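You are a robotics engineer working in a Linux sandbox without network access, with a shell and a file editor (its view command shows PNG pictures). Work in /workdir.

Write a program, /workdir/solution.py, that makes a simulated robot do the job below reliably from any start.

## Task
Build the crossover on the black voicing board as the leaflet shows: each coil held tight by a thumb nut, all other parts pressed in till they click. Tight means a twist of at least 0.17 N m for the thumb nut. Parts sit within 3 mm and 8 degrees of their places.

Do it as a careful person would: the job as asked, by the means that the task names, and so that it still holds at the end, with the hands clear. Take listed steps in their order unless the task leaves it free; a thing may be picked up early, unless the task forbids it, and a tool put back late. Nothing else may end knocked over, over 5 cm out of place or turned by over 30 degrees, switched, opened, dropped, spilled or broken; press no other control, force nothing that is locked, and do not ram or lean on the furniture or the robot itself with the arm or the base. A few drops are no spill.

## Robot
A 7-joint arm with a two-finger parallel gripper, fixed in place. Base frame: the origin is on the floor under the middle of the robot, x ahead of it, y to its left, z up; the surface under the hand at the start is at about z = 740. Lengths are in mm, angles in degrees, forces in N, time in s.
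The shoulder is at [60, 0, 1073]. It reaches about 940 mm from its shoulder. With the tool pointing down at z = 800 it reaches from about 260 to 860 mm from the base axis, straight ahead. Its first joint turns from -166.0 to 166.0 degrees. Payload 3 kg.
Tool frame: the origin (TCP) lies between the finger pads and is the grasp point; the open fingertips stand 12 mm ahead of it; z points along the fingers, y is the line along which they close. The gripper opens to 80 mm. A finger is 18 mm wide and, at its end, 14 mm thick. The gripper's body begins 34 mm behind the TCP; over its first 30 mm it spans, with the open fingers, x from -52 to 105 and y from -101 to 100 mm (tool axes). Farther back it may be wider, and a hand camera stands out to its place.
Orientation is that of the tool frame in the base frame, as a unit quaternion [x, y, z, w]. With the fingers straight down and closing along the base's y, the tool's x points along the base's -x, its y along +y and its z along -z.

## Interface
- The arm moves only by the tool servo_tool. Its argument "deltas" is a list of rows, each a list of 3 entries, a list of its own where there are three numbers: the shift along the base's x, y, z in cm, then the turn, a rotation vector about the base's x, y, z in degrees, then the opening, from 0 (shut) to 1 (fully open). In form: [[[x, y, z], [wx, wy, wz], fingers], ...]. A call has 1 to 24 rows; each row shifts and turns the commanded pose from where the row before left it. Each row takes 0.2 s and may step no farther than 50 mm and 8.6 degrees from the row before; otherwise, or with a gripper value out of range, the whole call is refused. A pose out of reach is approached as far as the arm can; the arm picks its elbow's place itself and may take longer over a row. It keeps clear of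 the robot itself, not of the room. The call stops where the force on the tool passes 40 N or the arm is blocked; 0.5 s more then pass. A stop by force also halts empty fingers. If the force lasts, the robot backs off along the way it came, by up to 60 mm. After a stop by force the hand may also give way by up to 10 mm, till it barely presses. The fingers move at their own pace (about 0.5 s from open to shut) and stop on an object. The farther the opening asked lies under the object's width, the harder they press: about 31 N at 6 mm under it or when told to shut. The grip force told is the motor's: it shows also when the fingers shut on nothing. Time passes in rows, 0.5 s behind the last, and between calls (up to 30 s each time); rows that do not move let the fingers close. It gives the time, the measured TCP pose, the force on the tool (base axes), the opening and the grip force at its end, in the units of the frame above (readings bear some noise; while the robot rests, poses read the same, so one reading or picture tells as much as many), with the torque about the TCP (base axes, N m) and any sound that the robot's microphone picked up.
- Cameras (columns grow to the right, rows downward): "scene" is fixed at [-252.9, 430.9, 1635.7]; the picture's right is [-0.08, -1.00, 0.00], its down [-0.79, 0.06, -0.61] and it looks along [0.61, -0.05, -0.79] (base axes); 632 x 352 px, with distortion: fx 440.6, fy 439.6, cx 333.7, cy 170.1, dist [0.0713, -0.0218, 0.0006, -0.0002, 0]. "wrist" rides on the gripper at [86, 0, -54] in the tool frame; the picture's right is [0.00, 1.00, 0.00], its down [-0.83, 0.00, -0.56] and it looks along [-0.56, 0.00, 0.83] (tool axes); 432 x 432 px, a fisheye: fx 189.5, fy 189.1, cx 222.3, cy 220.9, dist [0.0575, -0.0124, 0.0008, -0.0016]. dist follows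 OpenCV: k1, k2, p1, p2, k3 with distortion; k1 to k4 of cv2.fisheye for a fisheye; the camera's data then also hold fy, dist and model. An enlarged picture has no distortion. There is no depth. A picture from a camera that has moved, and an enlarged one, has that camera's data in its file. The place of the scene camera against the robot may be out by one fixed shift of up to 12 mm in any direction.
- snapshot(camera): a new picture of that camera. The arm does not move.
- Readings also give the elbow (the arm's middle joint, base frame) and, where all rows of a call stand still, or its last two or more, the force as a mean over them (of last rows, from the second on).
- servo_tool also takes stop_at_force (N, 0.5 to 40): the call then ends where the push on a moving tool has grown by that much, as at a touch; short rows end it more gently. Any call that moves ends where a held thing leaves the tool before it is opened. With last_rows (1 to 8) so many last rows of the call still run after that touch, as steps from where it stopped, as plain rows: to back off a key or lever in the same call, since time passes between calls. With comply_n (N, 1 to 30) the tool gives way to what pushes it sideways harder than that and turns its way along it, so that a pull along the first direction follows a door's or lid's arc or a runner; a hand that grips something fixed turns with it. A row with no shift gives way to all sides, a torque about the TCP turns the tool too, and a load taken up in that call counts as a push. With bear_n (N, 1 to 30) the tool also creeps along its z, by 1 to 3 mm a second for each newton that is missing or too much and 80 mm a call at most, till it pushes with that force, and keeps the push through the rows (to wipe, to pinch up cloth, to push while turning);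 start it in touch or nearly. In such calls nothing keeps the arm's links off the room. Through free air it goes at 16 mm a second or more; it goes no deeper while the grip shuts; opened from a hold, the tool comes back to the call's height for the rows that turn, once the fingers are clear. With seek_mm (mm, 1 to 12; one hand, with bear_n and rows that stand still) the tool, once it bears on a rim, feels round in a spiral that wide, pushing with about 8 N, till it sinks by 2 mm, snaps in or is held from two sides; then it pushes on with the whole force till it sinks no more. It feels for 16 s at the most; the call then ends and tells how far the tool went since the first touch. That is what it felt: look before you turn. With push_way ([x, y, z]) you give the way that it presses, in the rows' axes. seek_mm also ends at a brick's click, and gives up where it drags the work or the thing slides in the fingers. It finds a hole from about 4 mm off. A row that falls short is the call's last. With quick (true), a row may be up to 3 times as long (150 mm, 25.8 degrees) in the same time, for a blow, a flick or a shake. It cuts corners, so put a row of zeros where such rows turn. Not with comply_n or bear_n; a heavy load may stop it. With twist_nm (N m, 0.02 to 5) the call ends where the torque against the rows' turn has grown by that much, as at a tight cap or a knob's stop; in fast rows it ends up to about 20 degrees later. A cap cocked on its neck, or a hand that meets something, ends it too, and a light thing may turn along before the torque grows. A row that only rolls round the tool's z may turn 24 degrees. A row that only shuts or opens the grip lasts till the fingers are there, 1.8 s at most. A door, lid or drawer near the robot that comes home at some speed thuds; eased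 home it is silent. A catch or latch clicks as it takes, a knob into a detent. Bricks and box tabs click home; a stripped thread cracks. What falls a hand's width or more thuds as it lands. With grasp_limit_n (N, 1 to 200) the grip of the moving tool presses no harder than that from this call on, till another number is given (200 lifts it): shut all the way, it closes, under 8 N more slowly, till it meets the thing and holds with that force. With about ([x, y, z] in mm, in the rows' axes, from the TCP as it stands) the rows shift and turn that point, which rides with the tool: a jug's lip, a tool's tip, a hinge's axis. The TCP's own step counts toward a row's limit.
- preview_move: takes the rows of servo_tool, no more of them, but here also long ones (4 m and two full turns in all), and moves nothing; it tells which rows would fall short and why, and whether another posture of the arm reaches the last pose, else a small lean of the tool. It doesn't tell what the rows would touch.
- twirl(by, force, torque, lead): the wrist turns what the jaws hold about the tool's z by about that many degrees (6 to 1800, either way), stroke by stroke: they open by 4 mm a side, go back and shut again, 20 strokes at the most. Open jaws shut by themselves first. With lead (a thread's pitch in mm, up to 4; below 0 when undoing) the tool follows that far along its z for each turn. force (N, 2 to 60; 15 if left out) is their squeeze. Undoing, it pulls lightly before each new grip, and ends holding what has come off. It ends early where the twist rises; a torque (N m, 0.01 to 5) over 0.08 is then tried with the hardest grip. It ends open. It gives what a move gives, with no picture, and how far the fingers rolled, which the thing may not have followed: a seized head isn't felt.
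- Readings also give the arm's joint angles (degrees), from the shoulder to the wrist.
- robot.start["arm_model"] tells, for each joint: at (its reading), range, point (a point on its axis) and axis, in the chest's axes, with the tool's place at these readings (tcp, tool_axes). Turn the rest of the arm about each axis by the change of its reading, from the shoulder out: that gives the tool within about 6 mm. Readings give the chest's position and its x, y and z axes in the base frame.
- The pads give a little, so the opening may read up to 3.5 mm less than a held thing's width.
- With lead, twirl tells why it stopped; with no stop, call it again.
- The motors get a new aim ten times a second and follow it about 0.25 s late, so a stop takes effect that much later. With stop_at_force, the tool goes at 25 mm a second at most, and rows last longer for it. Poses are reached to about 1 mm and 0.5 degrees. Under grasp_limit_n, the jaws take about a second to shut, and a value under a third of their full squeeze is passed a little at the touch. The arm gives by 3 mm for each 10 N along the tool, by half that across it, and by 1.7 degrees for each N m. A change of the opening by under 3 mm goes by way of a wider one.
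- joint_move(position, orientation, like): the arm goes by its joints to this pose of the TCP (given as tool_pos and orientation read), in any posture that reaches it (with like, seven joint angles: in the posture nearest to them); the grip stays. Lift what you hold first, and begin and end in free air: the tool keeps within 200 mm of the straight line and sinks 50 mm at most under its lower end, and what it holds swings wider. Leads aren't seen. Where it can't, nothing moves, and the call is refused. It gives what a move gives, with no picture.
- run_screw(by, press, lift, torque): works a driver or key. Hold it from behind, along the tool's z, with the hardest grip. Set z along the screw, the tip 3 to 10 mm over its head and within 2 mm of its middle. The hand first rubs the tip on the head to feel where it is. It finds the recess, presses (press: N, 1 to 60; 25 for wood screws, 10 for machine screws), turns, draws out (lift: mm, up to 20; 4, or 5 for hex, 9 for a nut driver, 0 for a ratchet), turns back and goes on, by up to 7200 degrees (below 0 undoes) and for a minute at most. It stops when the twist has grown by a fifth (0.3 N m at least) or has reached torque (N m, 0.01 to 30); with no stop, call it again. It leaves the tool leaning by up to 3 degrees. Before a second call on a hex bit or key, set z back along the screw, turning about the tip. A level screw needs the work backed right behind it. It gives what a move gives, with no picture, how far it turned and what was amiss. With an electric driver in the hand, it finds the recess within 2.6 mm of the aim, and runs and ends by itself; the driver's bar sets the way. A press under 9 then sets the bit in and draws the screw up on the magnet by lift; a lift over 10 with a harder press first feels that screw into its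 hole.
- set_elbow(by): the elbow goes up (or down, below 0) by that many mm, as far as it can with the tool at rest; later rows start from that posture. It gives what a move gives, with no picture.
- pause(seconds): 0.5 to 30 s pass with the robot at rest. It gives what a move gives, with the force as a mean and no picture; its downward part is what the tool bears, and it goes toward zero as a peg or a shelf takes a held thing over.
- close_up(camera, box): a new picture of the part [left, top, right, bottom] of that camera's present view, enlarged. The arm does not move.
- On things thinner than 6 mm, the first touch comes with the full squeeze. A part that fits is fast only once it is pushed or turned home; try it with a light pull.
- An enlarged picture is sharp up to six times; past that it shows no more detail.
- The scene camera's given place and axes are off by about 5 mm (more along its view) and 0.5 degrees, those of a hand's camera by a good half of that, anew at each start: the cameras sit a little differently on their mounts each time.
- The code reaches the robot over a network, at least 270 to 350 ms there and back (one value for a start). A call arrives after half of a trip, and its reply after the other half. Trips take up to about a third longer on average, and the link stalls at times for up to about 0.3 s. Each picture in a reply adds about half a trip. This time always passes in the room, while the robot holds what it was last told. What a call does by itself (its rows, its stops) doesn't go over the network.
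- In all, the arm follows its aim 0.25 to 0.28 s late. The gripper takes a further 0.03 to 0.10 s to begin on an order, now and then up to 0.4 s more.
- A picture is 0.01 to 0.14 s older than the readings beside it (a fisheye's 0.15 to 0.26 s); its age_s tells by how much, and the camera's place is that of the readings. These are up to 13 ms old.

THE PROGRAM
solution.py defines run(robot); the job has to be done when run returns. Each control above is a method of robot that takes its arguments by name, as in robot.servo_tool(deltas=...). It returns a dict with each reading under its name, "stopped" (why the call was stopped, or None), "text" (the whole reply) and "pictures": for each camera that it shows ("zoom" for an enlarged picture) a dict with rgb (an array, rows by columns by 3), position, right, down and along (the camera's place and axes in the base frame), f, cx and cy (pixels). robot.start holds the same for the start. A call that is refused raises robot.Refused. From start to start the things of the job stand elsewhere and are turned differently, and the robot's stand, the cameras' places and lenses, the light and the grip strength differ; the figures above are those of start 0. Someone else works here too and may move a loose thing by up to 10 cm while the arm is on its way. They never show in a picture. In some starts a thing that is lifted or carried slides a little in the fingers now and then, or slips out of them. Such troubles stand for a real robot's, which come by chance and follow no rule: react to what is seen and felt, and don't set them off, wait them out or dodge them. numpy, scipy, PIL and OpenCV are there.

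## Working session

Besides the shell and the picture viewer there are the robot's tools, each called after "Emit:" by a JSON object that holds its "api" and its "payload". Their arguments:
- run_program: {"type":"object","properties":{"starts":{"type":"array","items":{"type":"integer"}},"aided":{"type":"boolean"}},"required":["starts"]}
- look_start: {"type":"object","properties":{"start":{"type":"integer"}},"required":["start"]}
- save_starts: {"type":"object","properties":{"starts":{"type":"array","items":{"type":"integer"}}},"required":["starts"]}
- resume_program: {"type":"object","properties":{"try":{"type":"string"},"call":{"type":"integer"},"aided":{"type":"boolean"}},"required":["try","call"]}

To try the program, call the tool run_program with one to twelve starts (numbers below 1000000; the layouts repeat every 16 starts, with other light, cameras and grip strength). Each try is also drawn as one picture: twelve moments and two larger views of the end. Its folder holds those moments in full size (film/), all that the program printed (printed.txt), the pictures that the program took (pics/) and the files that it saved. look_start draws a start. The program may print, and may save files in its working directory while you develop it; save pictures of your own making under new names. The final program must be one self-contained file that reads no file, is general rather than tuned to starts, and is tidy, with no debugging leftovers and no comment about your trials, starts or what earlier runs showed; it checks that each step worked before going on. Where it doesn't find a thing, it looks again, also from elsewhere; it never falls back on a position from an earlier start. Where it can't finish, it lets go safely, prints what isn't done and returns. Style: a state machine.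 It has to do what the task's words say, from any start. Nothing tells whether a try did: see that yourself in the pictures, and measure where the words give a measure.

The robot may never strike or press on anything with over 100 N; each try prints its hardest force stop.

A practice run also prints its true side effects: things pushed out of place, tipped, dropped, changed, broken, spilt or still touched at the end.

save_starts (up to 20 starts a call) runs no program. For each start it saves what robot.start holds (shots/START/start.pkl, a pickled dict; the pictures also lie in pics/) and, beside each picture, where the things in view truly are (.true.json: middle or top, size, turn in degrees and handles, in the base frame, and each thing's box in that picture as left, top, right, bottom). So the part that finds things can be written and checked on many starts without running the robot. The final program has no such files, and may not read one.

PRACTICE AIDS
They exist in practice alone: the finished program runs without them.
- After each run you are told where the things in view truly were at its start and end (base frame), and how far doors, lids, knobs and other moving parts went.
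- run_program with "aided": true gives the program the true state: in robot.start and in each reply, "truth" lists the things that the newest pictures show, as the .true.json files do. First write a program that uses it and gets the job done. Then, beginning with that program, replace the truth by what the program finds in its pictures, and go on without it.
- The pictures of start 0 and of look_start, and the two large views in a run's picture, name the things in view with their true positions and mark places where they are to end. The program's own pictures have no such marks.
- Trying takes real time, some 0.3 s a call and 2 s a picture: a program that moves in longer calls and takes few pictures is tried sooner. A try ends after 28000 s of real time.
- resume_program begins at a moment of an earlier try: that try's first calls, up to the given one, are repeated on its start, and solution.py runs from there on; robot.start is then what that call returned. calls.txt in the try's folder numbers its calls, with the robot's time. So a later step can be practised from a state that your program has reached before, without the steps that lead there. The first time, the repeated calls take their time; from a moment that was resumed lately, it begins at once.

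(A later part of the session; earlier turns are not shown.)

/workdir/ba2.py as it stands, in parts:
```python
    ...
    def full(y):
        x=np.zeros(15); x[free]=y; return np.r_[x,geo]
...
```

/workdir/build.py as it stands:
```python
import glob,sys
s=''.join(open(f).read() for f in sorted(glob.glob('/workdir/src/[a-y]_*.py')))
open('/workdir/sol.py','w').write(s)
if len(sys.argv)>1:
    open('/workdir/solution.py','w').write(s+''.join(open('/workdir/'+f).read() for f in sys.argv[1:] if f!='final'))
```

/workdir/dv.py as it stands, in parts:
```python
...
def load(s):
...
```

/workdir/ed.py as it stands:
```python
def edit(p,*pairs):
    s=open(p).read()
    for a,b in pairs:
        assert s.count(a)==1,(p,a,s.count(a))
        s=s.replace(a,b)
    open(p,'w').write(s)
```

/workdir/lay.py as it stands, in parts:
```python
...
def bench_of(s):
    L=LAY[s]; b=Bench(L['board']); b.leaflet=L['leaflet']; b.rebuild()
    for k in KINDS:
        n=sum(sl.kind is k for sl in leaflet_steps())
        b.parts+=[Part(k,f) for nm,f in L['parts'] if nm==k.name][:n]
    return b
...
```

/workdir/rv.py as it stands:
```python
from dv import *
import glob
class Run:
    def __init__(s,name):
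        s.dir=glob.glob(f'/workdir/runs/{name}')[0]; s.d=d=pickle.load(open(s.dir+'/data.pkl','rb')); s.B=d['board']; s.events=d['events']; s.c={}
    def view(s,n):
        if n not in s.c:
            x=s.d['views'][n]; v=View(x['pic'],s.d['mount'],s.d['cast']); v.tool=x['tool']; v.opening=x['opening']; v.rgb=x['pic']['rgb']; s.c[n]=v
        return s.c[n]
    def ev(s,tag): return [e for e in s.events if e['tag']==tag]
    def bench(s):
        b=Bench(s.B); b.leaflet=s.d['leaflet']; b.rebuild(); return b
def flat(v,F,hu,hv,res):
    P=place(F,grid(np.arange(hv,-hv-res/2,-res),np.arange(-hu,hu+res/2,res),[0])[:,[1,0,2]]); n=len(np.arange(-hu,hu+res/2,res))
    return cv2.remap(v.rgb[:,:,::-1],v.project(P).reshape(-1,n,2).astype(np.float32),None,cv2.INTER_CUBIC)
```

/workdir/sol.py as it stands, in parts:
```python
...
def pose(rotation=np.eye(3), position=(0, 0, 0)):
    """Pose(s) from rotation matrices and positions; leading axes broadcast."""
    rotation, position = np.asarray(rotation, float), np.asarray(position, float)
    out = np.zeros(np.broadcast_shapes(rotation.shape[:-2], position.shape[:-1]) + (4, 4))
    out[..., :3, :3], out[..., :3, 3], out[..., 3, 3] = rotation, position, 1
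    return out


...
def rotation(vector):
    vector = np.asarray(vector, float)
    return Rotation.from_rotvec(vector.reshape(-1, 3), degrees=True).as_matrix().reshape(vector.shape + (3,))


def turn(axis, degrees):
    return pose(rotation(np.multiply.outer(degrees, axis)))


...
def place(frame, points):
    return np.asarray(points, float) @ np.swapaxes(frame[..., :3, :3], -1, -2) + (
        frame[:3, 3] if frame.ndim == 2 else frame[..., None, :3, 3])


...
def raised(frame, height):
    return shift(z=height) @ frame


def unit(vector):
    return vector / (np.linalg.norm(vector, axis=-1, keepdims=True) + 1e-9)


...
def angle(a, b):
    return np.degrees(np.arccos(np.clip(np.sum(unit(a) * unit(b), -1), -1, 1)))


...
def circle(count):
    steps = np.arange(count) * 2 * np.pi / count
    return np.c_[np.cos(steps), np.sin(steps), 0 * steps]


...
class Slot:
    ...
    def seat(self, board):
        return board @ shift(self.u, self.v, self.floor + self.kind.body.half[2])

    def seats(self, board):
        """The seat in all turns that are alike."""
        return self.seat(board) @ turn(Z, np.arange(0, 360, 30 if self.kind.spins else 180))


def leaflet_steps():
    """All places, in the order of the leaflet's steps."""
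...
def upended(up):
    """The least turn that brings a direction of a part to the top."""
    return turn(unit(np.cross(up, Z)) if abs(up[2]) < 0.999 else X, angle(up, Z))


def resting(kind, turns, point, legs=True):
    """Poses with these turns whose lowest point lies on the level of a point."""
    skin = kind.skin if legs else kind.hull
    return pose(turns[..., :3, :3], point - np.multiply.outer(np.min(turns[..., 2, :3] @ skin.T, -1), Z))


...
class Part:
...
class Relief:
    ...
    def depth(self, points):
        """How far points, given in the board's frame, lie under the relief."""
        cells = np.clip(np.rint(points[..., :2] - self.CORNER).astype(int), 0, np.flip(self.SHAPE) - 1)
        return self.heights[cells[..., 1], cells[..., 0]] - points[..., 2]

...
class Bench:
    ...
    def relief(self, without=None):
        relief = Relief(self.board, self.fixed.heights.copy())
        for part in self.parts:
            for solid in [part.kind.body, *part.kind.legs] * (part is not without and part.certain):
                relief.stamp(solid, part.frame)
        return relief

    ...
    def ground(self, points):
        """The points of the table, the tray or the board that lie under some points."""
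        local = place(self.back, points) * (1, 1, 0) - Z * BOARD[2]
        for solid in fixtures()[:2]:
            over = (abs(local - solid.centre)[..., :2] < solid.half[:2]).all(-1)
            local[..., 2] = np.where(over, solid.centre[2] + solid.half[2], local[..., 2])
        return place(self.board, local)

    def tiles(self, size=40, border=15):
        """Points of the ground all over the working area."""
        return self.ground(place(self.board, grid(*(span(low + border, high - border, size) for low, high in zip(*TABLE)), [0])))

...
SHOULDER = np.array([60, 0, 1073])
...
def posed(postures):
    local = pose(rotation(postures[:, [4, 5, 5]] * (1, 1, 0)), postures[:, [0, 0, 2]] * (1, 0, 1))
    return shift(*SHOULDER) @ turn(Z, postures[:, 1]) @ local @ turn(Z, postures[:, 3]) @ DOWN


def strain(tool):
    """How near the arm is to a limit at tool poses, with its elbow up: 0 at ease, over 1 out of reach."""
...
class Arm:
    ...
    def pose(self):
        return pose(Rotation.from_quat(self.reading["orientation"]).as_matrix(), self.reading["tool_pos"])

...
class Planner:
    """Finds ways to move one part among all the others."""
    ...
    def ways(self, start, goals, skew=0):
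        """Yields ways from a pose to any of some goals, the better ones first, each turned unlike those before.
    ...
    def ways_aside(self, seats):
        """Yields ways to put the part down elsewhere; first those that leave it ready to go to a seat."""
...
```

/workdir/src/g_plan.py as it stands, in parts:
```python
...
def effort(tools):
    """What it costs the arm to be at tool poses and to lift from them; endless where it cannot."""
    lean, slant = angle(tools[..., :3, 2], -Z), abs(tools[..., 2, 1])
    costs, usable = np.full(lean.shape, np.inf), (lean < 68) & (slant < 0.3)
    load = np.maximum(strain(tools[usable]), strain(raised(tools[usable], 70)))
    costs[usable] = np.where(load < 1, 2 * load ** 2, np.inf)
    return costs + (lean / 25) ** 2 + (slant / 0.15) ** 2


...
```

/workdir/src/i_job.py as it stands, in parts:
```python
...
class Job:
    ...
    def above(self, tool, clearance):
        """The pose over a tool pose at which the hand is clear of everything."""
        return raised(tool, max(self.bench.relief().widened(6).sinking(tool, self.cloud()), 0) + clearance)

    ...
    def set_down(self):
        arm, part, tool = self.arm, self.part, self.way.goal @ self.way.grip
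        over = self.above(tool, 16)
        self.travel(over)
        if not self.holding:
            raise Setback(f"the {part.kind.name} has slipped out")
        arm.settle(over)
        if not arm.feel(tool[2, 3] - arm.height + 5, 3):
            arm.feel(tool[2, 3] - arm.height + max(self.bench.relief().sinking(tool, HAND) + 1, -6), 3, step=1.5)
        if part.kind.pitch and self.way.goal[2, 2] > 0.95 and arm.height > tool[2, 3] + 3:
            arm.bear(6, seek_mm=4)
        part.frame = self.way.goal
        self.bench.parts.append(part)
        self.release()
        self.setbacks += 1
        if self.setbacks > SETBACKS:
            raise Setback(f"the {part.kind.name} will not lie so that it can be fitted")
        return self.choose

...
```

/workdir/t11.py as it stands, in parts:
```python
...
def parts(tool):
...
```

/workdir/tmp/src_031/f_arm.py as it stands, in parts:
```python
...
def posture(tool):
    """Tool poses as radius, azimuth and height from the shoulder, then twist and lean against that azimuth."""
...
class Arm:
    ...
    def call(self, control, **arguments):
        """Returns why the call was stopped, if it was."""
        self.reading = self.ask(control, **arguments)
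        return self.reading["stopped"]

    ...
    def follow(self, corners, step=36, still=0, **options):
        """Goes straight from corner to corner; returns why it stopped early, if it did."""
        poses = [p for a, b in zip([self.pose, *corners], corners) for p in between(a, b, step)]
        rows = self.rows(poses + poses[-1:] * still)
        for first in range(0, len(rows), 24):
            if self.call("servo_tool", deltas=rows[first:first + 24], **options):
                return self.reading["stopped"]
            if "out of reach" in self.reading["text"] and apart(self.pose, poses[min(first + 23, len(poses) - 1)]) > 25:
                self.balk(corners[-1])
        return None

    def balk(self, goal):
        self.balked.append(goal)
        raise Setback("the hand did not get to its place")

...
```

View /workdir/runs/042_start83/film.png

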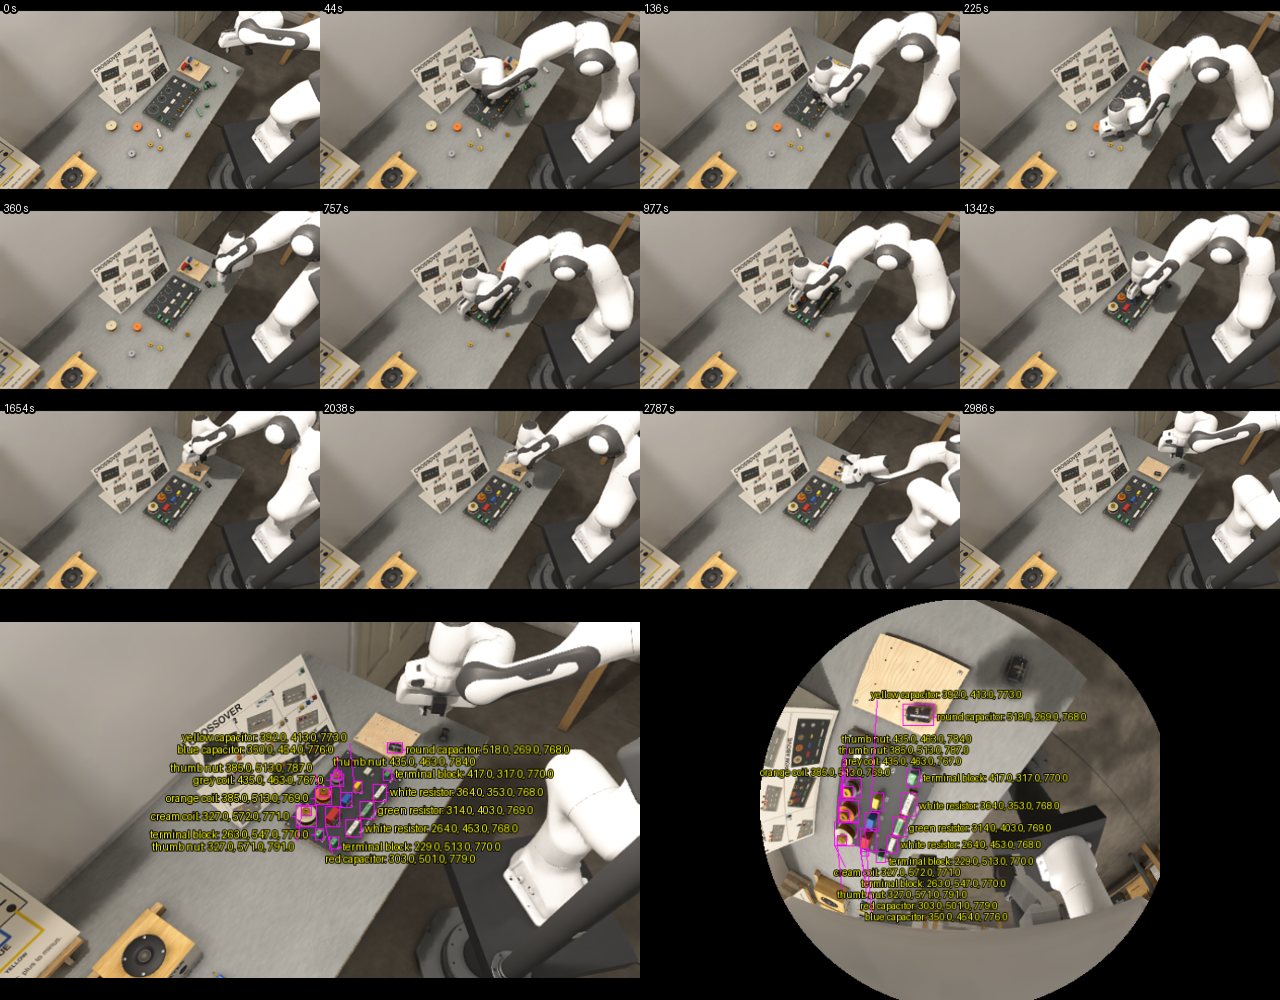

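```bash
cd /workdir && grep -l "was blocked" runs/*/log.txt | tr '\n' ' '; python3 - <<'E'
import glob,re,numpy as np
import sol
rows=[]
for f in sorted(glob.glob('runs/0[2-4]*/log.txt')):
    if int(f[5:8])<27: continue
    L=open(f).read().split('\n')
    for i,l in enumerate(L):
        if l.startswith('    way'):
            v=re.findall(r'\[([^\]]*)\]',l)
            try: a,b=[np.array(x.split(),float) for x in v[-2:]]
            except: continue
            if len(a)!=6: continue
            st=[(k,x) for k,x in enumerate(L[i+1:i+14]) if x.startswith('>')]
            if len(st)<2 or 'j3=' not in st[1][1]: continue
            seg=' '.join(L[i+1:i+1+st[1][0]])
            out='BLOCK' if 'blocked' in seg else 'balk' if 'did not get' in seg else 'moved' if 'been moved' in seg else 'ok'
            rows.append((f[5:16],a,b,int(st[1][1].split('j3=')[1]),out,'fit' if ' fit ' in l else 'aside',sol.strain(sol.posed(a[None]))[0]))
print(len(rows))
seen=set()
for r in sorted(rows,key=lambda r:r[1][3]):
    lean=np.hypot(*r[1][4:])
    key=(r[0],round(r[1][3]/8),round(lean/8),r[4])
    if (abs(r[3])>70 or r[4] in('BLOCK','balk') or (lean>42 and (r[1][3]>150 or r[1][3]<-70))) and key not in seen:
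        seen.add(key); print(r[0],r[1][[0,3,4,5]].astype(int),'lean',int(lean),'j3',r[3],r[4],r[5],'%.2f'%r[6])
big=[r for r in rows if np.hypot(*r[1][4:])>42]
print('leaning picks',len(big),'twists',sorted(int(r[1][3]) for r in big if r[4]=='ok'))
print('side lean of ok',sorted(int(r[1][4]) for r in big if r[4]=='ok'))
print('fore lean of ok',sorted(int(r[1][5]) for r in big if r[4]=='ok'))
E
python3 -c "
import pickle,glob
d=pickle.load(open(sorted(glob.glob('shots/*/start.pkl'))[0],'rb')); print(d['arm_model']); print(d['joint angles'], d['tool_pos'], d['elbow'], d['chest position'])"; sed -n 125,165p src/g_plan.py
```

```text
runs/042_start83/log.txt 1250
030_start26 [ 495 -121   50  -30] lean 58 j3 -38 ok fit 0.00
042_start68 [ 462 -119   38  -22] lean 43 j3 26 ok fit 0.00
031_start53 [ 538 -114   47  -21] lean 51 j3 -7 ok fit 0.00
042_start85 [ 543 -114   47  -21] lean 51 j3 6 ok fit 0.00
033_start53 [ 539 -113   47  -20] lean 51 j3 0 ok fit 0.00
033_start45 [ 504 -111   48  -18] lean 51 j3 15 ok fit 0.00
030_start22 [ 452 -103   50  -12] lean 51 j3 24 ok fit 0.00
031_start45 [ 495 -103   50  -12] lean 51 j3 20 ok fit 0.00
029_start9/ [ 499 -102   50  -11] lean 51 j3 62 ok fit 0.00
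030_start24 [455 -95  51  -4] lean 51 j3 33 ok fit 0.00
031_start47 [512 -91  59  -1] lean 59 j3 18 ok fit 0.00
042_start59 [500 -90  52   0] lean 52 j3 -35 ok fit 0.00
028_start13 [658 -86  52   3] lean 52 j3 35 ok fit 0.00
028_start43 [651 -79  50  10] lean 50 j3 0 ok fit 0.00
031_start44 [557 -79  51   9] lean 51 j3 7 ok fit 0.00
042_start76 [557 -79  50   9] lean 50 j3 48 ok fit 0.00
028_start12 [557 -78  50  10] lean 50 j3 -7 ok fit 0.00
030_start26 [611 -56   0   0] lean 0 j3 -74 ok fit 0.00
028_start36 [466  22  14 -35] lean 37 j3 -72 ok fit 1.02
028_start40 [559  22  15 -36] lean 39 j3 -74 ok fit 0.52
030_start29 [753  27   3  -7] lean 7 j3 -73 ok fit 0.05
028_start12 [525 152 -22 -42] lean 47 j3 -54 balk fit 0.77
028_start12 [525 153 -22 -42] lean 47 j3 62 ok fit 0.77
028_start36 [472 201  20 -50] lean 53 j3 68 ok fit 1.24
028_start36 [474 202  20 -50] lean 53 j3 -78 balk fit 1.23
028_start40 [570 202  22 -55] lean 59 j3 -115 balk fit 1.02
028_start40 [571 202  23 -56] lean 60 j3 -118 balk fit 0.99
029_start8/ [563 202  20 -48] lean 52 j3 74 ok fit 0.98
042_start56 [553 202  18 -43] lean 46 j3 46 ok fit 0.91
029_start7/ [490 208  25 -46] lean 52 j3 58 ok aside 0.91
042_start84 [462 209  23 -41] lean 47 j3 45 balk fit 0.93
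031_start52 [462 210  23 -40] lean 46 j3 45 balk fit 0.89
029_start4/ [458 211  23 -38] lean 44 j3 38 balk fit 0.83
042_start83 [528 213  32 -50] lean 59 j3 -121 BLOCK fit 0.62
042_start67 [485 216  31 -43] lean 53 j3 -93 balk fit 0.62
042_start67 [518 218  28 -36] lean 45 j3 48 ok fit 0.34
028_start33 [632 220  38 -45] lean 58 j3 18 ok fit 0.14
029_start1/ [630 220  33 -39] lean 51 j3 45 ok fit 0.05
031_start49 [626 220  33 -39] lean 51 j3 37 ok fit 0.06
031_start54 [493 220  33 -39] lean 51 j3 50 ok fit 0.40
042_start81 [630 220  33 -39] lean 51 j3 39 ok fit 0.05
029_start10 [496 221  39 -44] lean 58 j3 -125 ok fit 0.40
031_start51 [522 223  40 -43] lean 58 j3 37 ok fit 0.31
042_start76 [608 223  35 -37] lean 50 j3 56 ok fit 0.02
leaning picks 119 twists [-121, -119, -114, -114, -113, -111, -103, -103, -103, -102, -95, -91, -90, -86, -79, -79, -79, -78, -66, -65, -65, -64, -60, -60, -58, -57, -55, -39, -38, -38, -37, -36, -32, -24, -16, -14, -9, -8, -8, -8, -8, -8, -6, 3, 4, 16, 21, 27, 30, 52, 53, 62, 64, 80, 104, 115, 122, 123, 127, 133, 133, 133, 134, 135, 139, 139, 147, 153, 201, 202, 202, 208, 218, 220, 220, 220, 220, 220, 221, 223, 223]
side lean of ok [-51, -47, -47, -46, -43, -42, -42, -41, -40, -39, -39, -37, -37, -37, -36, -35, -29, -26, -24, -23, -22, -18, -14, -4, -2, 5, 6, 6, 7, 7, 7, 8, 12, 12, 18, 20, 20, 21, 25, 27, 28, 28, 28, 30, 31, 32, 33, 33, 33, 33, 35, 38, 38, 39, 40, 40, 43, 43, 44, 47, 47, 47, 47, 48, 48, 48, 50, 50, 50, 50, 50, 50, 50, 50, 51, 51, 51, 52, 52, 52, 59]
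fore lean of ok [-50, -48, -46, -45, -44, -43, -43, -43, -42, -42, -41, -39, -39, -39, -39, -38, -37, -37, -37, -36, -35, -35, -34, -31, -30, -25, -22, -21, -21, -20, -20, -18, -13, -12, -12, -12, -11, -4, -1, 0, 3, 8, 9, 9, 10, 10, 21, 21, 22, 22, 23, 24, 25, 27, 28, 29, 30, 31, 32, 34, 35, 40, 41, 42, 43, 43, 44, 44, 44, 44, 44, 45, 45, 46, 48, 48, 50, 50, 51, 51, 53]
{'at': [32.74, -41.36, 0.8, 151.79, 0.57, 69.6, 33.15], 'range': [[-164.0, 164.0], [-99.0, 99.0], [-164.0, 164.0], [6.0, 174.0], [-164.0, 164.0], [-33.0, 179.0], [-209.0, 119.0]], 'point': [[60.0, 0.0, 0.0], [60.0, 0.0, 0.0], [-115.6, -112.9, 237.2], [-64.2, -78.5, 291.7], [260.8, 134.7, 234.9], [260.8, 134.7, 234.9], [334.4, 182.8, 127.9]], 'axis': [[0.0, 0.0, 1.0], [-0.5409, 0.8411, 0.0], [-0.5558, -0.3574, 0.7506], [-0.5496, 0.8353, -0.0092], [0.7846, 0.5124, -0.3491], [-0.5468, 0.8373, 0.0], [-0.0005, -0.0003, -1.0]], 'slides': [False, False, False, False, False, False, False], 'tcp': [334.4, 182.8, 27.9], 'tool_axes': [[-1.0, 0.0, 0.0005], [0.0, 1.0, -0.0003], [-0.0005, -0.0003, -1.0]]}
[32.7, -41.4, 0.8, 151.8, 0.6, 69.6, 33.1] [334.5, 182.8, 1100.9] [-64.3, -80.3, 1366.6] [0.0, 0.1, 1073.1]
        """A few places on the table or the tray with nothing near them, handy for the arm and near the part."""
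        points = self.bench.tiles(size=10, border=60)
        local = place(self.bench.back, points)
        rim = (local[:, None] + circle(12) * 40).reshape(-1, 3)
        level = (abs(self.relief.depth(rim)) < 1).reshape(len(local), -1).all(1) & (local[:, 2] < -1)
        costs = sum(self.relief.widened(margin).depth(local).clip(0, 20) * weight for margin, weight in ((48, 100), (70, 4)))
        costs = costs + abs(np.linalg.norm(points[:, :2] - SHOULDER[:2], axis=1) - 500) + 2000 * ~level
        costs = costs + 0.4 * np.linalg.norm(points - self.part.frame[:3, 3], axis=1)
        for _ in range(3):
            best = points[costs.argmin()]
            if costs.min() < 1000:
                yield best
            costs[np.linalg.norm(points - best, axis=1) < 90] = np.inf

    def ways_down(self, rests, point):
        """Yields ways to leave the part on a point in one of some turns, or so near to one that it falls into it."""
        kind, now = self.part.kind, self.part.frame
        was, up = now[2, :3], rests[0, 2, :3]
        yield from islice(self.ways(now, resting(kind, rests, point)), 3)
        axis = unit(np.cross(was, up))
        if angle(was, up) > 45 and not (kind.body.round and abs(axis[2]) > 0.9):
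            topples = heading(np.max(kind.hull @ np.array([up, np.cross(axis, up)]).T, 0))
            goals = resting(kind, rests @ turn(axis, min(topples - 14, 30)), point)
            yield from islice(self.ways(now, goals), 3)
            if kind is NUT:                                 # the fingers cannot lean far on it, so the hand needs more room
                yield from islice(self.ways(now, raised(goals, 12)), 3)

    def ways_aside(self, seats):
        """Yields ways to put the part down elsewhere; first those that leave it ready to go to a seat."""
        kind, now = self.part.kind, self.part.frame
        spots, yaws, fallback = list(self.free_spots()), turn(Z, np.arange(0, 360, 30)), []
        for up, point in product(next_rests(kind, now[2, :3]), spots):
            rests = yaws @ upended(up)
            ways = list(islice(self.ways_down(rests, point), 2))
            fallback += ways
            ready = [bool(ways) and any(self.ways(goal, seats)) for goal in resting(kind, rests, point)]
            if any(ready):
                yield from self.ways_down(rests[ready], point)
        yield from fallback[:4]
        for skew, point in product((20, -20, 40, -40, 65, -65, 90), spots[:1]):
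            yield from islice(self.ways(now, resting(kind, yaws @ now, point), skew), 2)
```

```bash
cd /workdir && python3 - <<'E'
from ed import edit
edit('src/g_plan.py',
('''    costs, usable = np.full(lean.shape, np.inf), (lean < 68) & (slant < 0.3)
''','''    costs, usable = np.full(lean.shape, np.inf), (lean < 68) & (slant < 0.3)
    twist = posture(tools[usable])[:, 3]                    # a hand both leaning and wound far brings the forearm down
    usable[usable] = (lean[usable] < 35) | ((-125 < twist) & (twist < 148))
'''))
edit('src/f_arm.py',
('''            if self.call("servo_tool", deltas=rows[first:first + 24], **options):
                return self.reading["stopped"]
''','''            stopped = self.call("servo_tool", deltas=rows[first:first + 24], **options)
            if stopped and "was blocked" in stopped:
                self.balk(self.pose)
            if stopped:
                return stopped
'''))
E
python3 build.py; grep -n "effort(" src/*.py | cut -c1-150; cat t_job.py | cut -c1-220; n=$(grep -n "does not go in" runs/042_start76/log.txt | cut -d: -f1); sed -n "$((n-19)),$((n+12))p" runs/042_start76/log.txt | cut -c1-170
```

```text
src/g_plan.py:59:def effort(tools):
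src/g_plan.py:110:        picks = self.faults + effort(start @ tools)
src/g_plan.py:112:        totals, crowded, given = np.array([picks + effort(goal @ tools) for goal in goals]), np.full(len(tools), np.nan), []
src/i_job.py:328:        fits = kept or (np.isfinite(effort(tool[None])[0]) and self.planner.opening(raised(tool, 2), self.way.width))
from lay import *
import resource
def sim(b,verbose=False):
    out=[]; todo=leaflet_steps()
    for slot in todo:
        if not b.loose(slot.kind): out.append(slot.name+':none'); continue
        n=0; part=None; tag=''
        while n<10:
            clearing=part is not None; part=part or b.loose(slot.kind)[0]
            seats=next(s for s in todo[todo.index(slot):] if s.kind is part.kind).seats(b.board)
            P=Planner(b,part); w=None if clearing else next(P.ways(part.frame,seats),None)
            if w: part.frame,part.slot=w.goal,slot; g=inverse(w.grip)[:3,3]; tag+='!'*int(np.linalg.norm(g)>16.5); break
            w=next(P.ways_aside(seats),None); n+=1
            if w: tag+='a' if w.width in P.widths else 's'; part.frame=w.goal; part=None; continue
            o=sorted([x for x in b.loose() if x is not part and x.gap(part)<60],key=part.gap); tag+='r'
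            if not o: n=99; break
            part=o[n//4%len(o)]
        if n>=10: tag+=f' FAIL {(b.back@part.frame)[:3,3].round() if part else ""} r={posture(part.frame)[0] if part else 0:.0f}'; b.parts.remove(part or b.loose(slot.kind)[0])
        if tag: out.append(slot.name+':'+tag)
    return out
if __name__=='__main__':
    for a in sys.argv[1:]:
        t=time.process_time(); ids=list(map(int,a.split(','))); b=bench_of(ids[0])
        if len(ids)>1:
            B=LAY[ids[1]]['board']; M=B@b.back; L=B@inverse(LAY[ids[2]]['board'])@LAY[ids[2]]['leaflet']; ps=b.parts
            b=Bench(B); b.leaflet=L; b.rebuild()
            b.parts=[Part(p.kind,M@p.frame) for p in ps]; b.parts=[p for p in b.parts if 235<posture(p.frame)[0]<860 and b.fixed.widened(4).depth(place(b.back@p.frame,p.kind.hull)).max()<(5 if p.kind.pitch else 1)+99*(ab
        print(a,' '.join(sim(b)),f'{time.process_time()-t:.0f}s',resource.getrusage(0).ru_maxrss//1024,flush=True)
    legs 0.39 [266.9  11.4   9.1] yaw 90 tilt 89 x [0.39 0.38 0.84] TRUE [-0.6 -0.2  1.4] yaw 178 tilt 90
    way fit 25.0 [ 4.  0. 16.] [ 557.   32. -300.  -79.   50.    9.] [ 539.   48. -273.  120.   33.   19.] 0s
> pick t=1677 j3=0
    there 113 True 1.18 TRUE [-0.6 -0.2  1.4] yaw 178 tilt 90
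    w 24.1 grip [ 4.39  0.   15.64]
    hand 114 0.14 [0. 0. 0.] [-0.  0. -0.] TRUE [-16.1  -9.5   1.2] yaw 176 tilt 43 | expected 
> insert t=1706 j3=48
      servo 8 bear_n=8 seek_mm=4 [  0.87  -0.36 -10.29] [ 0.1  2.3 -0.6] F [-0.14, 0.28, 5.46] w 23.4   row 8: it sank and bears again, or is held from two sides
      servo 8 bear_n=8 seek_mm=4 [  5.96   0.08 -12.99] [ 1.1  2.1 -3.6] F [0.32, -0.21, 7.7] w 23.4   
    hand 115 0.19 [-7.8 -0.   0.3] [-0. -7. -0.] TRUE [-14.   -9.4   4.4] yaw 159 tilt 67 | expected TRUE [-19.6 -13.1   9. ] yaw 159 tilt 67
> insert t=1743 j3=49
      servo 8 bear_n=8 seek_mm=6 [  4.47  -0.42 -14.89] [ 1.3 -1.2 -1.2] F [-0.3, 0.02, 7.25] w 23.4   
      servo 8 bear_n=8 seek_mm=6 [  3.55   4.03 -15.29] [ 0.8 -1.  -1.3] F [1.59, 0.26, 7.76] w 23.4   
      servo 8 bear_n=16 [  3.76   4.53 -15.79] [ 1.3 -1.1 -1.3] F [-2.47, -1.56, 14.98] w 23.4   
    hand 116 0.19 [-9.29  0.5   1.63] [-0. -2.  0.] TRUE [-14.   -9.1   8. ] yaw 142 tilt 80 | expected TRUE [-20.8 -14.2  12.4] yaw 142 tilt 80
> insert t=1792 j3=50
      servo 8 bear_n=8 seek_mm=8 [ -3.51  -2.49 -17.09] [ 2.6 -2.4 -2.6] F [-0.09, -0.84, 7.25] w 23.4   
      servo 8 bear_n=8 seek_mm=8 [ -0.13   1.34 -15.89] [ 2.6 -2.7  1.4] F [0.78, -1.91, 7.94] w 23.4   
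      servo 8 bear_n=16 [  0.16   1.34 -16.69] [ 3.  -2.8  1.4] F [-1.39, -1.89, 14.36] w 23.2   
insert: the round capacitor does not go in
> recover t=1836 j3=47
> set_down t=1837 j3=48
      servo 5 [-0.14  2.11 23.6 ] [ 0.4 -0.1  0.3] F [-1.6, 0.0, 4.8] w 23.7   row 4: FORCE
set_down: the hand met something
> recover t=1849 j3=18
> set_down t=1851 j3=18
      servo 3 [ 1.27  1.41 23.8 ] [ 0.3  0.2 -0.1] F [-1.0, -1.1, 3.0] w 23.7   row 3: FORCE
set_down: the hand met something
> recover t=1856 j3=18
> set_down t=1858 j3=18
      servo 3 [ 1.7   0.42 21.8 ] [0.4 0.5 0.1] F [0.3, -0.8, 2.4] w 23.7   row 3: FORCE
set_down: the hand met something
```

```bash
cd /workdir && python3 - <<'E'
from ed import edit
edit('src/i_job.py', ("        over = self.above(tool, 16)\n", "        over = self.above(tool, 16 + 6 * self.pushes)       # a part that would not go in may hang askew\n"))
E
python3 build.py; nproc; cat > t_lying.py <<'E'
from t_job import *
rng=np.random.default_rng(int(sys.argv[1])); t0=time.time(); res=[]
while time.time()-t0<100:
    b=bench_of(int(rng.integers(16))); todo=leaflet_steps(); k=int(rng.choice([3,4,7,10,12,13,14,15,15,16,16]))
    b.parts=[]
    for s in todo[:k]:
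        p=Part(s.kind,s.seat(b.board)); p.slot=s; b.parts.append(p)
    kind=todo[k].kind; tiles=b.tiles(size=10,border=60)
    while True:
        pt=tiles[rng.integers(len(tiles))]; loc=place(b.back,pt)
        if 330<np.linalg.norm(pt[:2]-SHOULDER[:2])<740 and loc[1]<110 and abs(b.relief().depth(loc+circle(12)*36)).max()<1 and loc[2]<-1: break
    up=Y if not kind.spins else X
    F=resting(kind,(turn(Z,rng.uniform(0,360))@upended(up)@turn(Z,rng.uniform(0,360)*kind.body.round))[None],pt)[0]
    part=Part(kind,F); b.parts.append(part); seats=todo[k].seats(b.board); tag='X'
    for n in range(6):
        P=Planner(b,part)
        if next(P.ways(part.frame,seats),None): tag=str(n); break
        w=next(P.ways_aside(seats),None)
        if not w: break
        part.frame=w.goal
    res.append(kind.name[:3]+tag)
print(' '.join(res))
E
export OMP_NUM_THREADS=1 OPENBLAS_NUM_THREADS=1
(timeout 200 python3 t_job.py 0 1 2 3 4 5 6 7 > tmp/a.txt 2>&1 &  timeout 200 python3 t_job.py 8 9 10 11 12 13 14 15 > tmp/b.txt 2>&1 & timeout 200 python3 t_lying.py 1 > tmp/c.txt 2>&1 & timeout 200 python3 t_lying.py 2 > tmp/d.txt 2>&1 & wait); cat tmp/a.txt tmp/b.txt tmp/c.txt tmp/d.txt | cut -c1-600
```

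```text
2
0 R2:a L3:none C4:a 16s 216
1 L3:none C5:a 10s 219
2 C5:a 13s 221
3 C4:a! C5:a 19s 223
4 C4:a! C5:a 15s 224
5 R1:a C5:a 18s 224
6 C5:none 6s 224
7 C5:none 7s 224
8 C4:a! 13s 215
9 C5:none 8s 219
10 HIGH:s C4:a 15s 219
11 C4:a! 11s 219
12 C4:a! C5:none 11s 219
13 C4:a! 12s 220
14 C4:a C5:a! 13s 229
15 C4:a C5:none 10s 229
bluX ora1 ter1 thu0 ter1 thu1 bluX
ora0 thu0 yelX ter1 ora0 ora1 ter1 rou1 red2
```

```bash
cd /workdir && head -5 lay.py | cut -c1-160; cat > t_box.py <<'E'
from t_job import *
import sol
if sys.argv[1]=='old':
    def effort(tools):
        lean, slant = angle(tools[..., :3, 2], -Z), abs(tools[..., 2, 1])
        costs, usable = np.full(lean.shape, np.inf), (lean < 68) & (slant < 0.3)
        load = np.maximum(strain(tools[usable]), strain(raised(tools[usable], 70)))
        costs[usable] = np.where(load < 1, 2 * load ** 2, np.inf)
        return costs + (lean / 25) ** 2 + (slant / 0.15) ** 2
    Planner.ways.__globals__['effort']=effort
rng=np.random.default_rng(5)
for k in (13,14,12,13,14,15,16):
    t0=time.time(); b=bench_of(int(rng.integers(16))); todo=leaflet_steps(); b.parts=[]
    for s in todo[:k]:
        p=Part(s.kind,s.seat(b.board)); p.slot=s; b.parts.append(p)
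    kind=todo[k].kind; tiles=b.tiles(size=10,border=60); R=b.relief()
    while True:
        pt=tiles[rng.integers(len(tiles))]; loc=place(b.back,pt)
        if 330<np.linalg.norm(pt[:2]-SHOULDER[:2])<740 and loc[1]<110 and abs(R.depth(loc+circle(12)*36)).max()<1 and loc[2]<-1: break
    F=resting(kind,(turn(Z,rng.uniform(0,360))@upended(Y))[None],pt)[0]
    part=Part(kind,F); b.parts.append(part); seats=todo[k].seats(b.board); tag='X'; ups=[]
    for n in range(6):
        P=Planner(b,part)
        if next(P.ways(part.frame,seats),None): tag=str(n); break
        w=next(P.ways_aside(seats),None)
        if not w: break
        up=w.goal[2,:3]; ups.append(str(up.round(1)))
        if not kind.body.round:
            i=abs(up).argmax(); rest=np.eye(3)[i]*np.sign(up[i]); w.goal=resting(kind,(w.goal@pose(rotation(unit(np.cross(rest,up))*angle(rest,up))))[None],b.ground(w.goal[:3,3]))[0]
        part.frame=w.goal
    print(sys.argv[1],kind.name[:3],loc.round(),tag,' '.join(ups),f'{time.time()-t0:.0f}s',flush=True)
E
export OMP_NUM_THREADS=1 OPENBLAS_NUM_THREADS=1
(timeout 90 python3 t_box.py old > tmp/a.txt 2>&1 &  timeout 90 python3 t_box.py new > tmp/b.txt 2>&1 & wait); cat tmp/a.txt tmp/b.txt | cut -c1-200
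```

```text
from rv import *
LAY=pickle.load(open('/workdir/tmp/layouts.pkl','rb'))
def bench_of(s):
    L=LAY[s]; b=Bench(L['board']); b.leaflet=L['leaflet']; b.rebuild()
    for k in KINDS:
old blu [246.  10.  -3.] 1 [0. 1. 0.] 3s
old yel [395. -70. -18.] 1 [0. 1. 0.] 4s
old red [-321. -120.  -18.] 1 [0. 1. 0.] 4s
old blu [-271.  -80.  -18.] 2 [ 0.   0.3 -1. ] [1. 0. 0.] 12s
old yel [-211.  -10.  -18.] 2 [ 0.   0.3 -1. ] [ 0.9 -0.  -0.4] 9s
old rou [-380. -110.  -18.] 1 [0. 1. 0.] 4s
old rou [-201. -150.  -18.] 0  0s
new blu [246.  10.  -3.] 2 [ 0.  0. -1.] [1. 0. 0.] 9s
new yel [395. -70. -18.] 2 [ 0.   0.3 -1. ] [ 0.9 -0.  -0.4] 8s
new red [-321. -120.  -18.] 2 [ 0.  0. -1.] [1. 0. 0.] 12s
new blu [-271.  -80.  -18.] 2 [ 0.   0.3 -1. ] [1. 0. 0.] 10s
new yel [-211.  -10.  -18.] 2 [ 0.   0.3 -1. ] [ 0.9 -0.  -0.4] 8s
new rou [-380. -110.  -18.] 1 [0.5 0.9 0. ] 10s
new rou [-201. -150.  -18.] 1 [-0.5  0.9  0. ] 12s
```

```bash
cd /workdir && python3 - <<'E'
from ed import edit
edit('src/g_plan.py',
('''    twist = posture(tools[usable])[:, 3]                    # a hand both leaning and wound far brings the forearm down
    usable[usable] = (lean[usable] < 35) | ((-125 < twist) & (twist < 148))
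''','''    twist, _, pitch = posture(tools[usable])[:, 3:].T       # wound far and pointing outward, the hand brings the forearm down
    usable[usable] = (pitch > -25) | ((-125 < twist) & (twist < 148))
'''))
E
python3 build.py; export OMP_NUM_THREADS=1 OPENBLAS_NUM_THREADS=1
sed -i 's/if next(P.ways(part.frame,seats),None): tag=str(n); break/v=next(P.ways(part.frame,seats),None)\n        if v: tag=f"{n} {posture(part.frame@v.grip)[3:].round()} {posture(v.goal@v.grip)[3:].round()}"; break/' t_box.py
(timeout 80 python3 t_box.py old > tmp/a.txt 2>&1 &  timeout 80 python3 t_box.py new > tmp/b.txt 2>&1 & wait); cat tmp/a.txt tmp/b.txt | cut -c1-200; grep -E "way aside.*tilt 1[5-8][0-9] (4|3|2[6]|2[0]|1[36])" runs/0[2-4]*/log.txt | cut -d: -f1 | uniq -c | tr '\n' ' '
```

```text
old blu [246.  10.  -3.] 1 [-132.   45.  -40.] [183.  -1.  30.] [0. 1. 0.] 4s
old yel [395. -70. -18.] 1 [-127.   48.  -36.] [178.   1.  30.] [0. 1. 0.] 4s
old red [-321. -120.  -18.] 1 [-30.  23.  39.] [165.  12.  43.] [0. 1. 0.] 4s
old blu [-271.  -80.  -18.] 2 [125. -43. -30.] [83. 37. -5.] [ 0.   0.3 -1. ] [1. 0. 0.] 12s
old yel [-211.  -10.  -18.] 2 [109. -50. -17.] [101.  37.   7.] [ 0.   0.3 -1. ] [ 0.9 -0.  -0.4] 9s
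old rou [-380. -110.  -18.] 1 [126. -37. -26.] [175.   4.  45.] [0. 1. 0.] 4s
old rou [-201. -150.  -18.] 0 [137. -36. -39.] [182.  -1.  37.]  0s
new blu [246.  10.  -3.] 2 [108. -50. -16.] [183.  -2.  37.] [ 0.  0. -1.] [0. 1. 0.] 7s
new yel [395. -70. -18.] 2 [129. -41. -33.] [89. 37. -1.] [ 0.   0.3 -1. ] [1. 0. 0.] 9s
new red [-321. -120.  -18.] 1 [-30.  23.  39.] [165.  12.  43.] [0. 1. 0.] 4s
new blu [-271.  -80.  -18.] 2 [125. -43. -30.] [83. 37. -5.] [ 0.   0.3 -1. ] [1. 0. 0.] 12s
new yel [-211.  -10.  -18.] 2 [109. -50. -17.] [101.  37.   7.] [ 0.   0.3 -1. ] [ 0.9 -0.  -0.4] 9s
new rou [-380. -110.  -18.] 1 [126. -37. -26.] [175.   4.  45.] [0. 1. 0.] 4s
new rou [-201. -150.  -18.] 0 [137. -36. -39.] [182.  -1.  37.]  0s
      1 runs/029_start7/log.txt       1 runs/029_start9/log.txt       2 runs/030_start26/log.txt       1 runs/030_start30/log.txt 
```

```bash
cd /workdir && python3 build.py final && cp solution.py tmp/final_043.py && python3 -m py_compile solution.py && diff tmp/final_042.py solution.py; md5sum solution.py; awk '{ if (length>m) m=length } END {print "longest line", m}' solution.py; grep -n -E "open\(|pickle|truth|import " solution.py
```

```text
1035,1036c1035,1039
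<             if self.call("servo_tool", deltas=rows[first:first + 24], **options):
<                 return self.reading["stopped"]
---
>             stopped = self.call("servo_tool", deltas=rows[first:first + 24], **options)
>             if stopped and "was blocked" in stopped:
>                 self.balk(self.pose)
>             if stopped:
>                 return stopped
1156a1160,1161
>     twist, _, pitch = posture(tools[usable])[:, 3:].T       # wound far and pointing outward, the hand brings the forearm down
>     usable[usable] = (pitch > -25) | ((-125 < twist) & (twist < 148))
1798c1803
<         over = self.above(tool, 16)
---
>         over = self.above(tool, 16 + 6 * self.pushes)       # a part that would not go in may hang askew
1c6b6c7efe8b25614e8053a99aca2a23  solution.py
longest line 129
6:from contextlib import suppress
7:from dataclasses import dataclass
8:from functools import reduce
9:from itertools import islice, product
11:import cv2
12:import numpy as np
13:from scipy.optimize import least_squares
14:from scipy.spatial import cKDTree
15:from scipy.spatial.transform import Rotation
```

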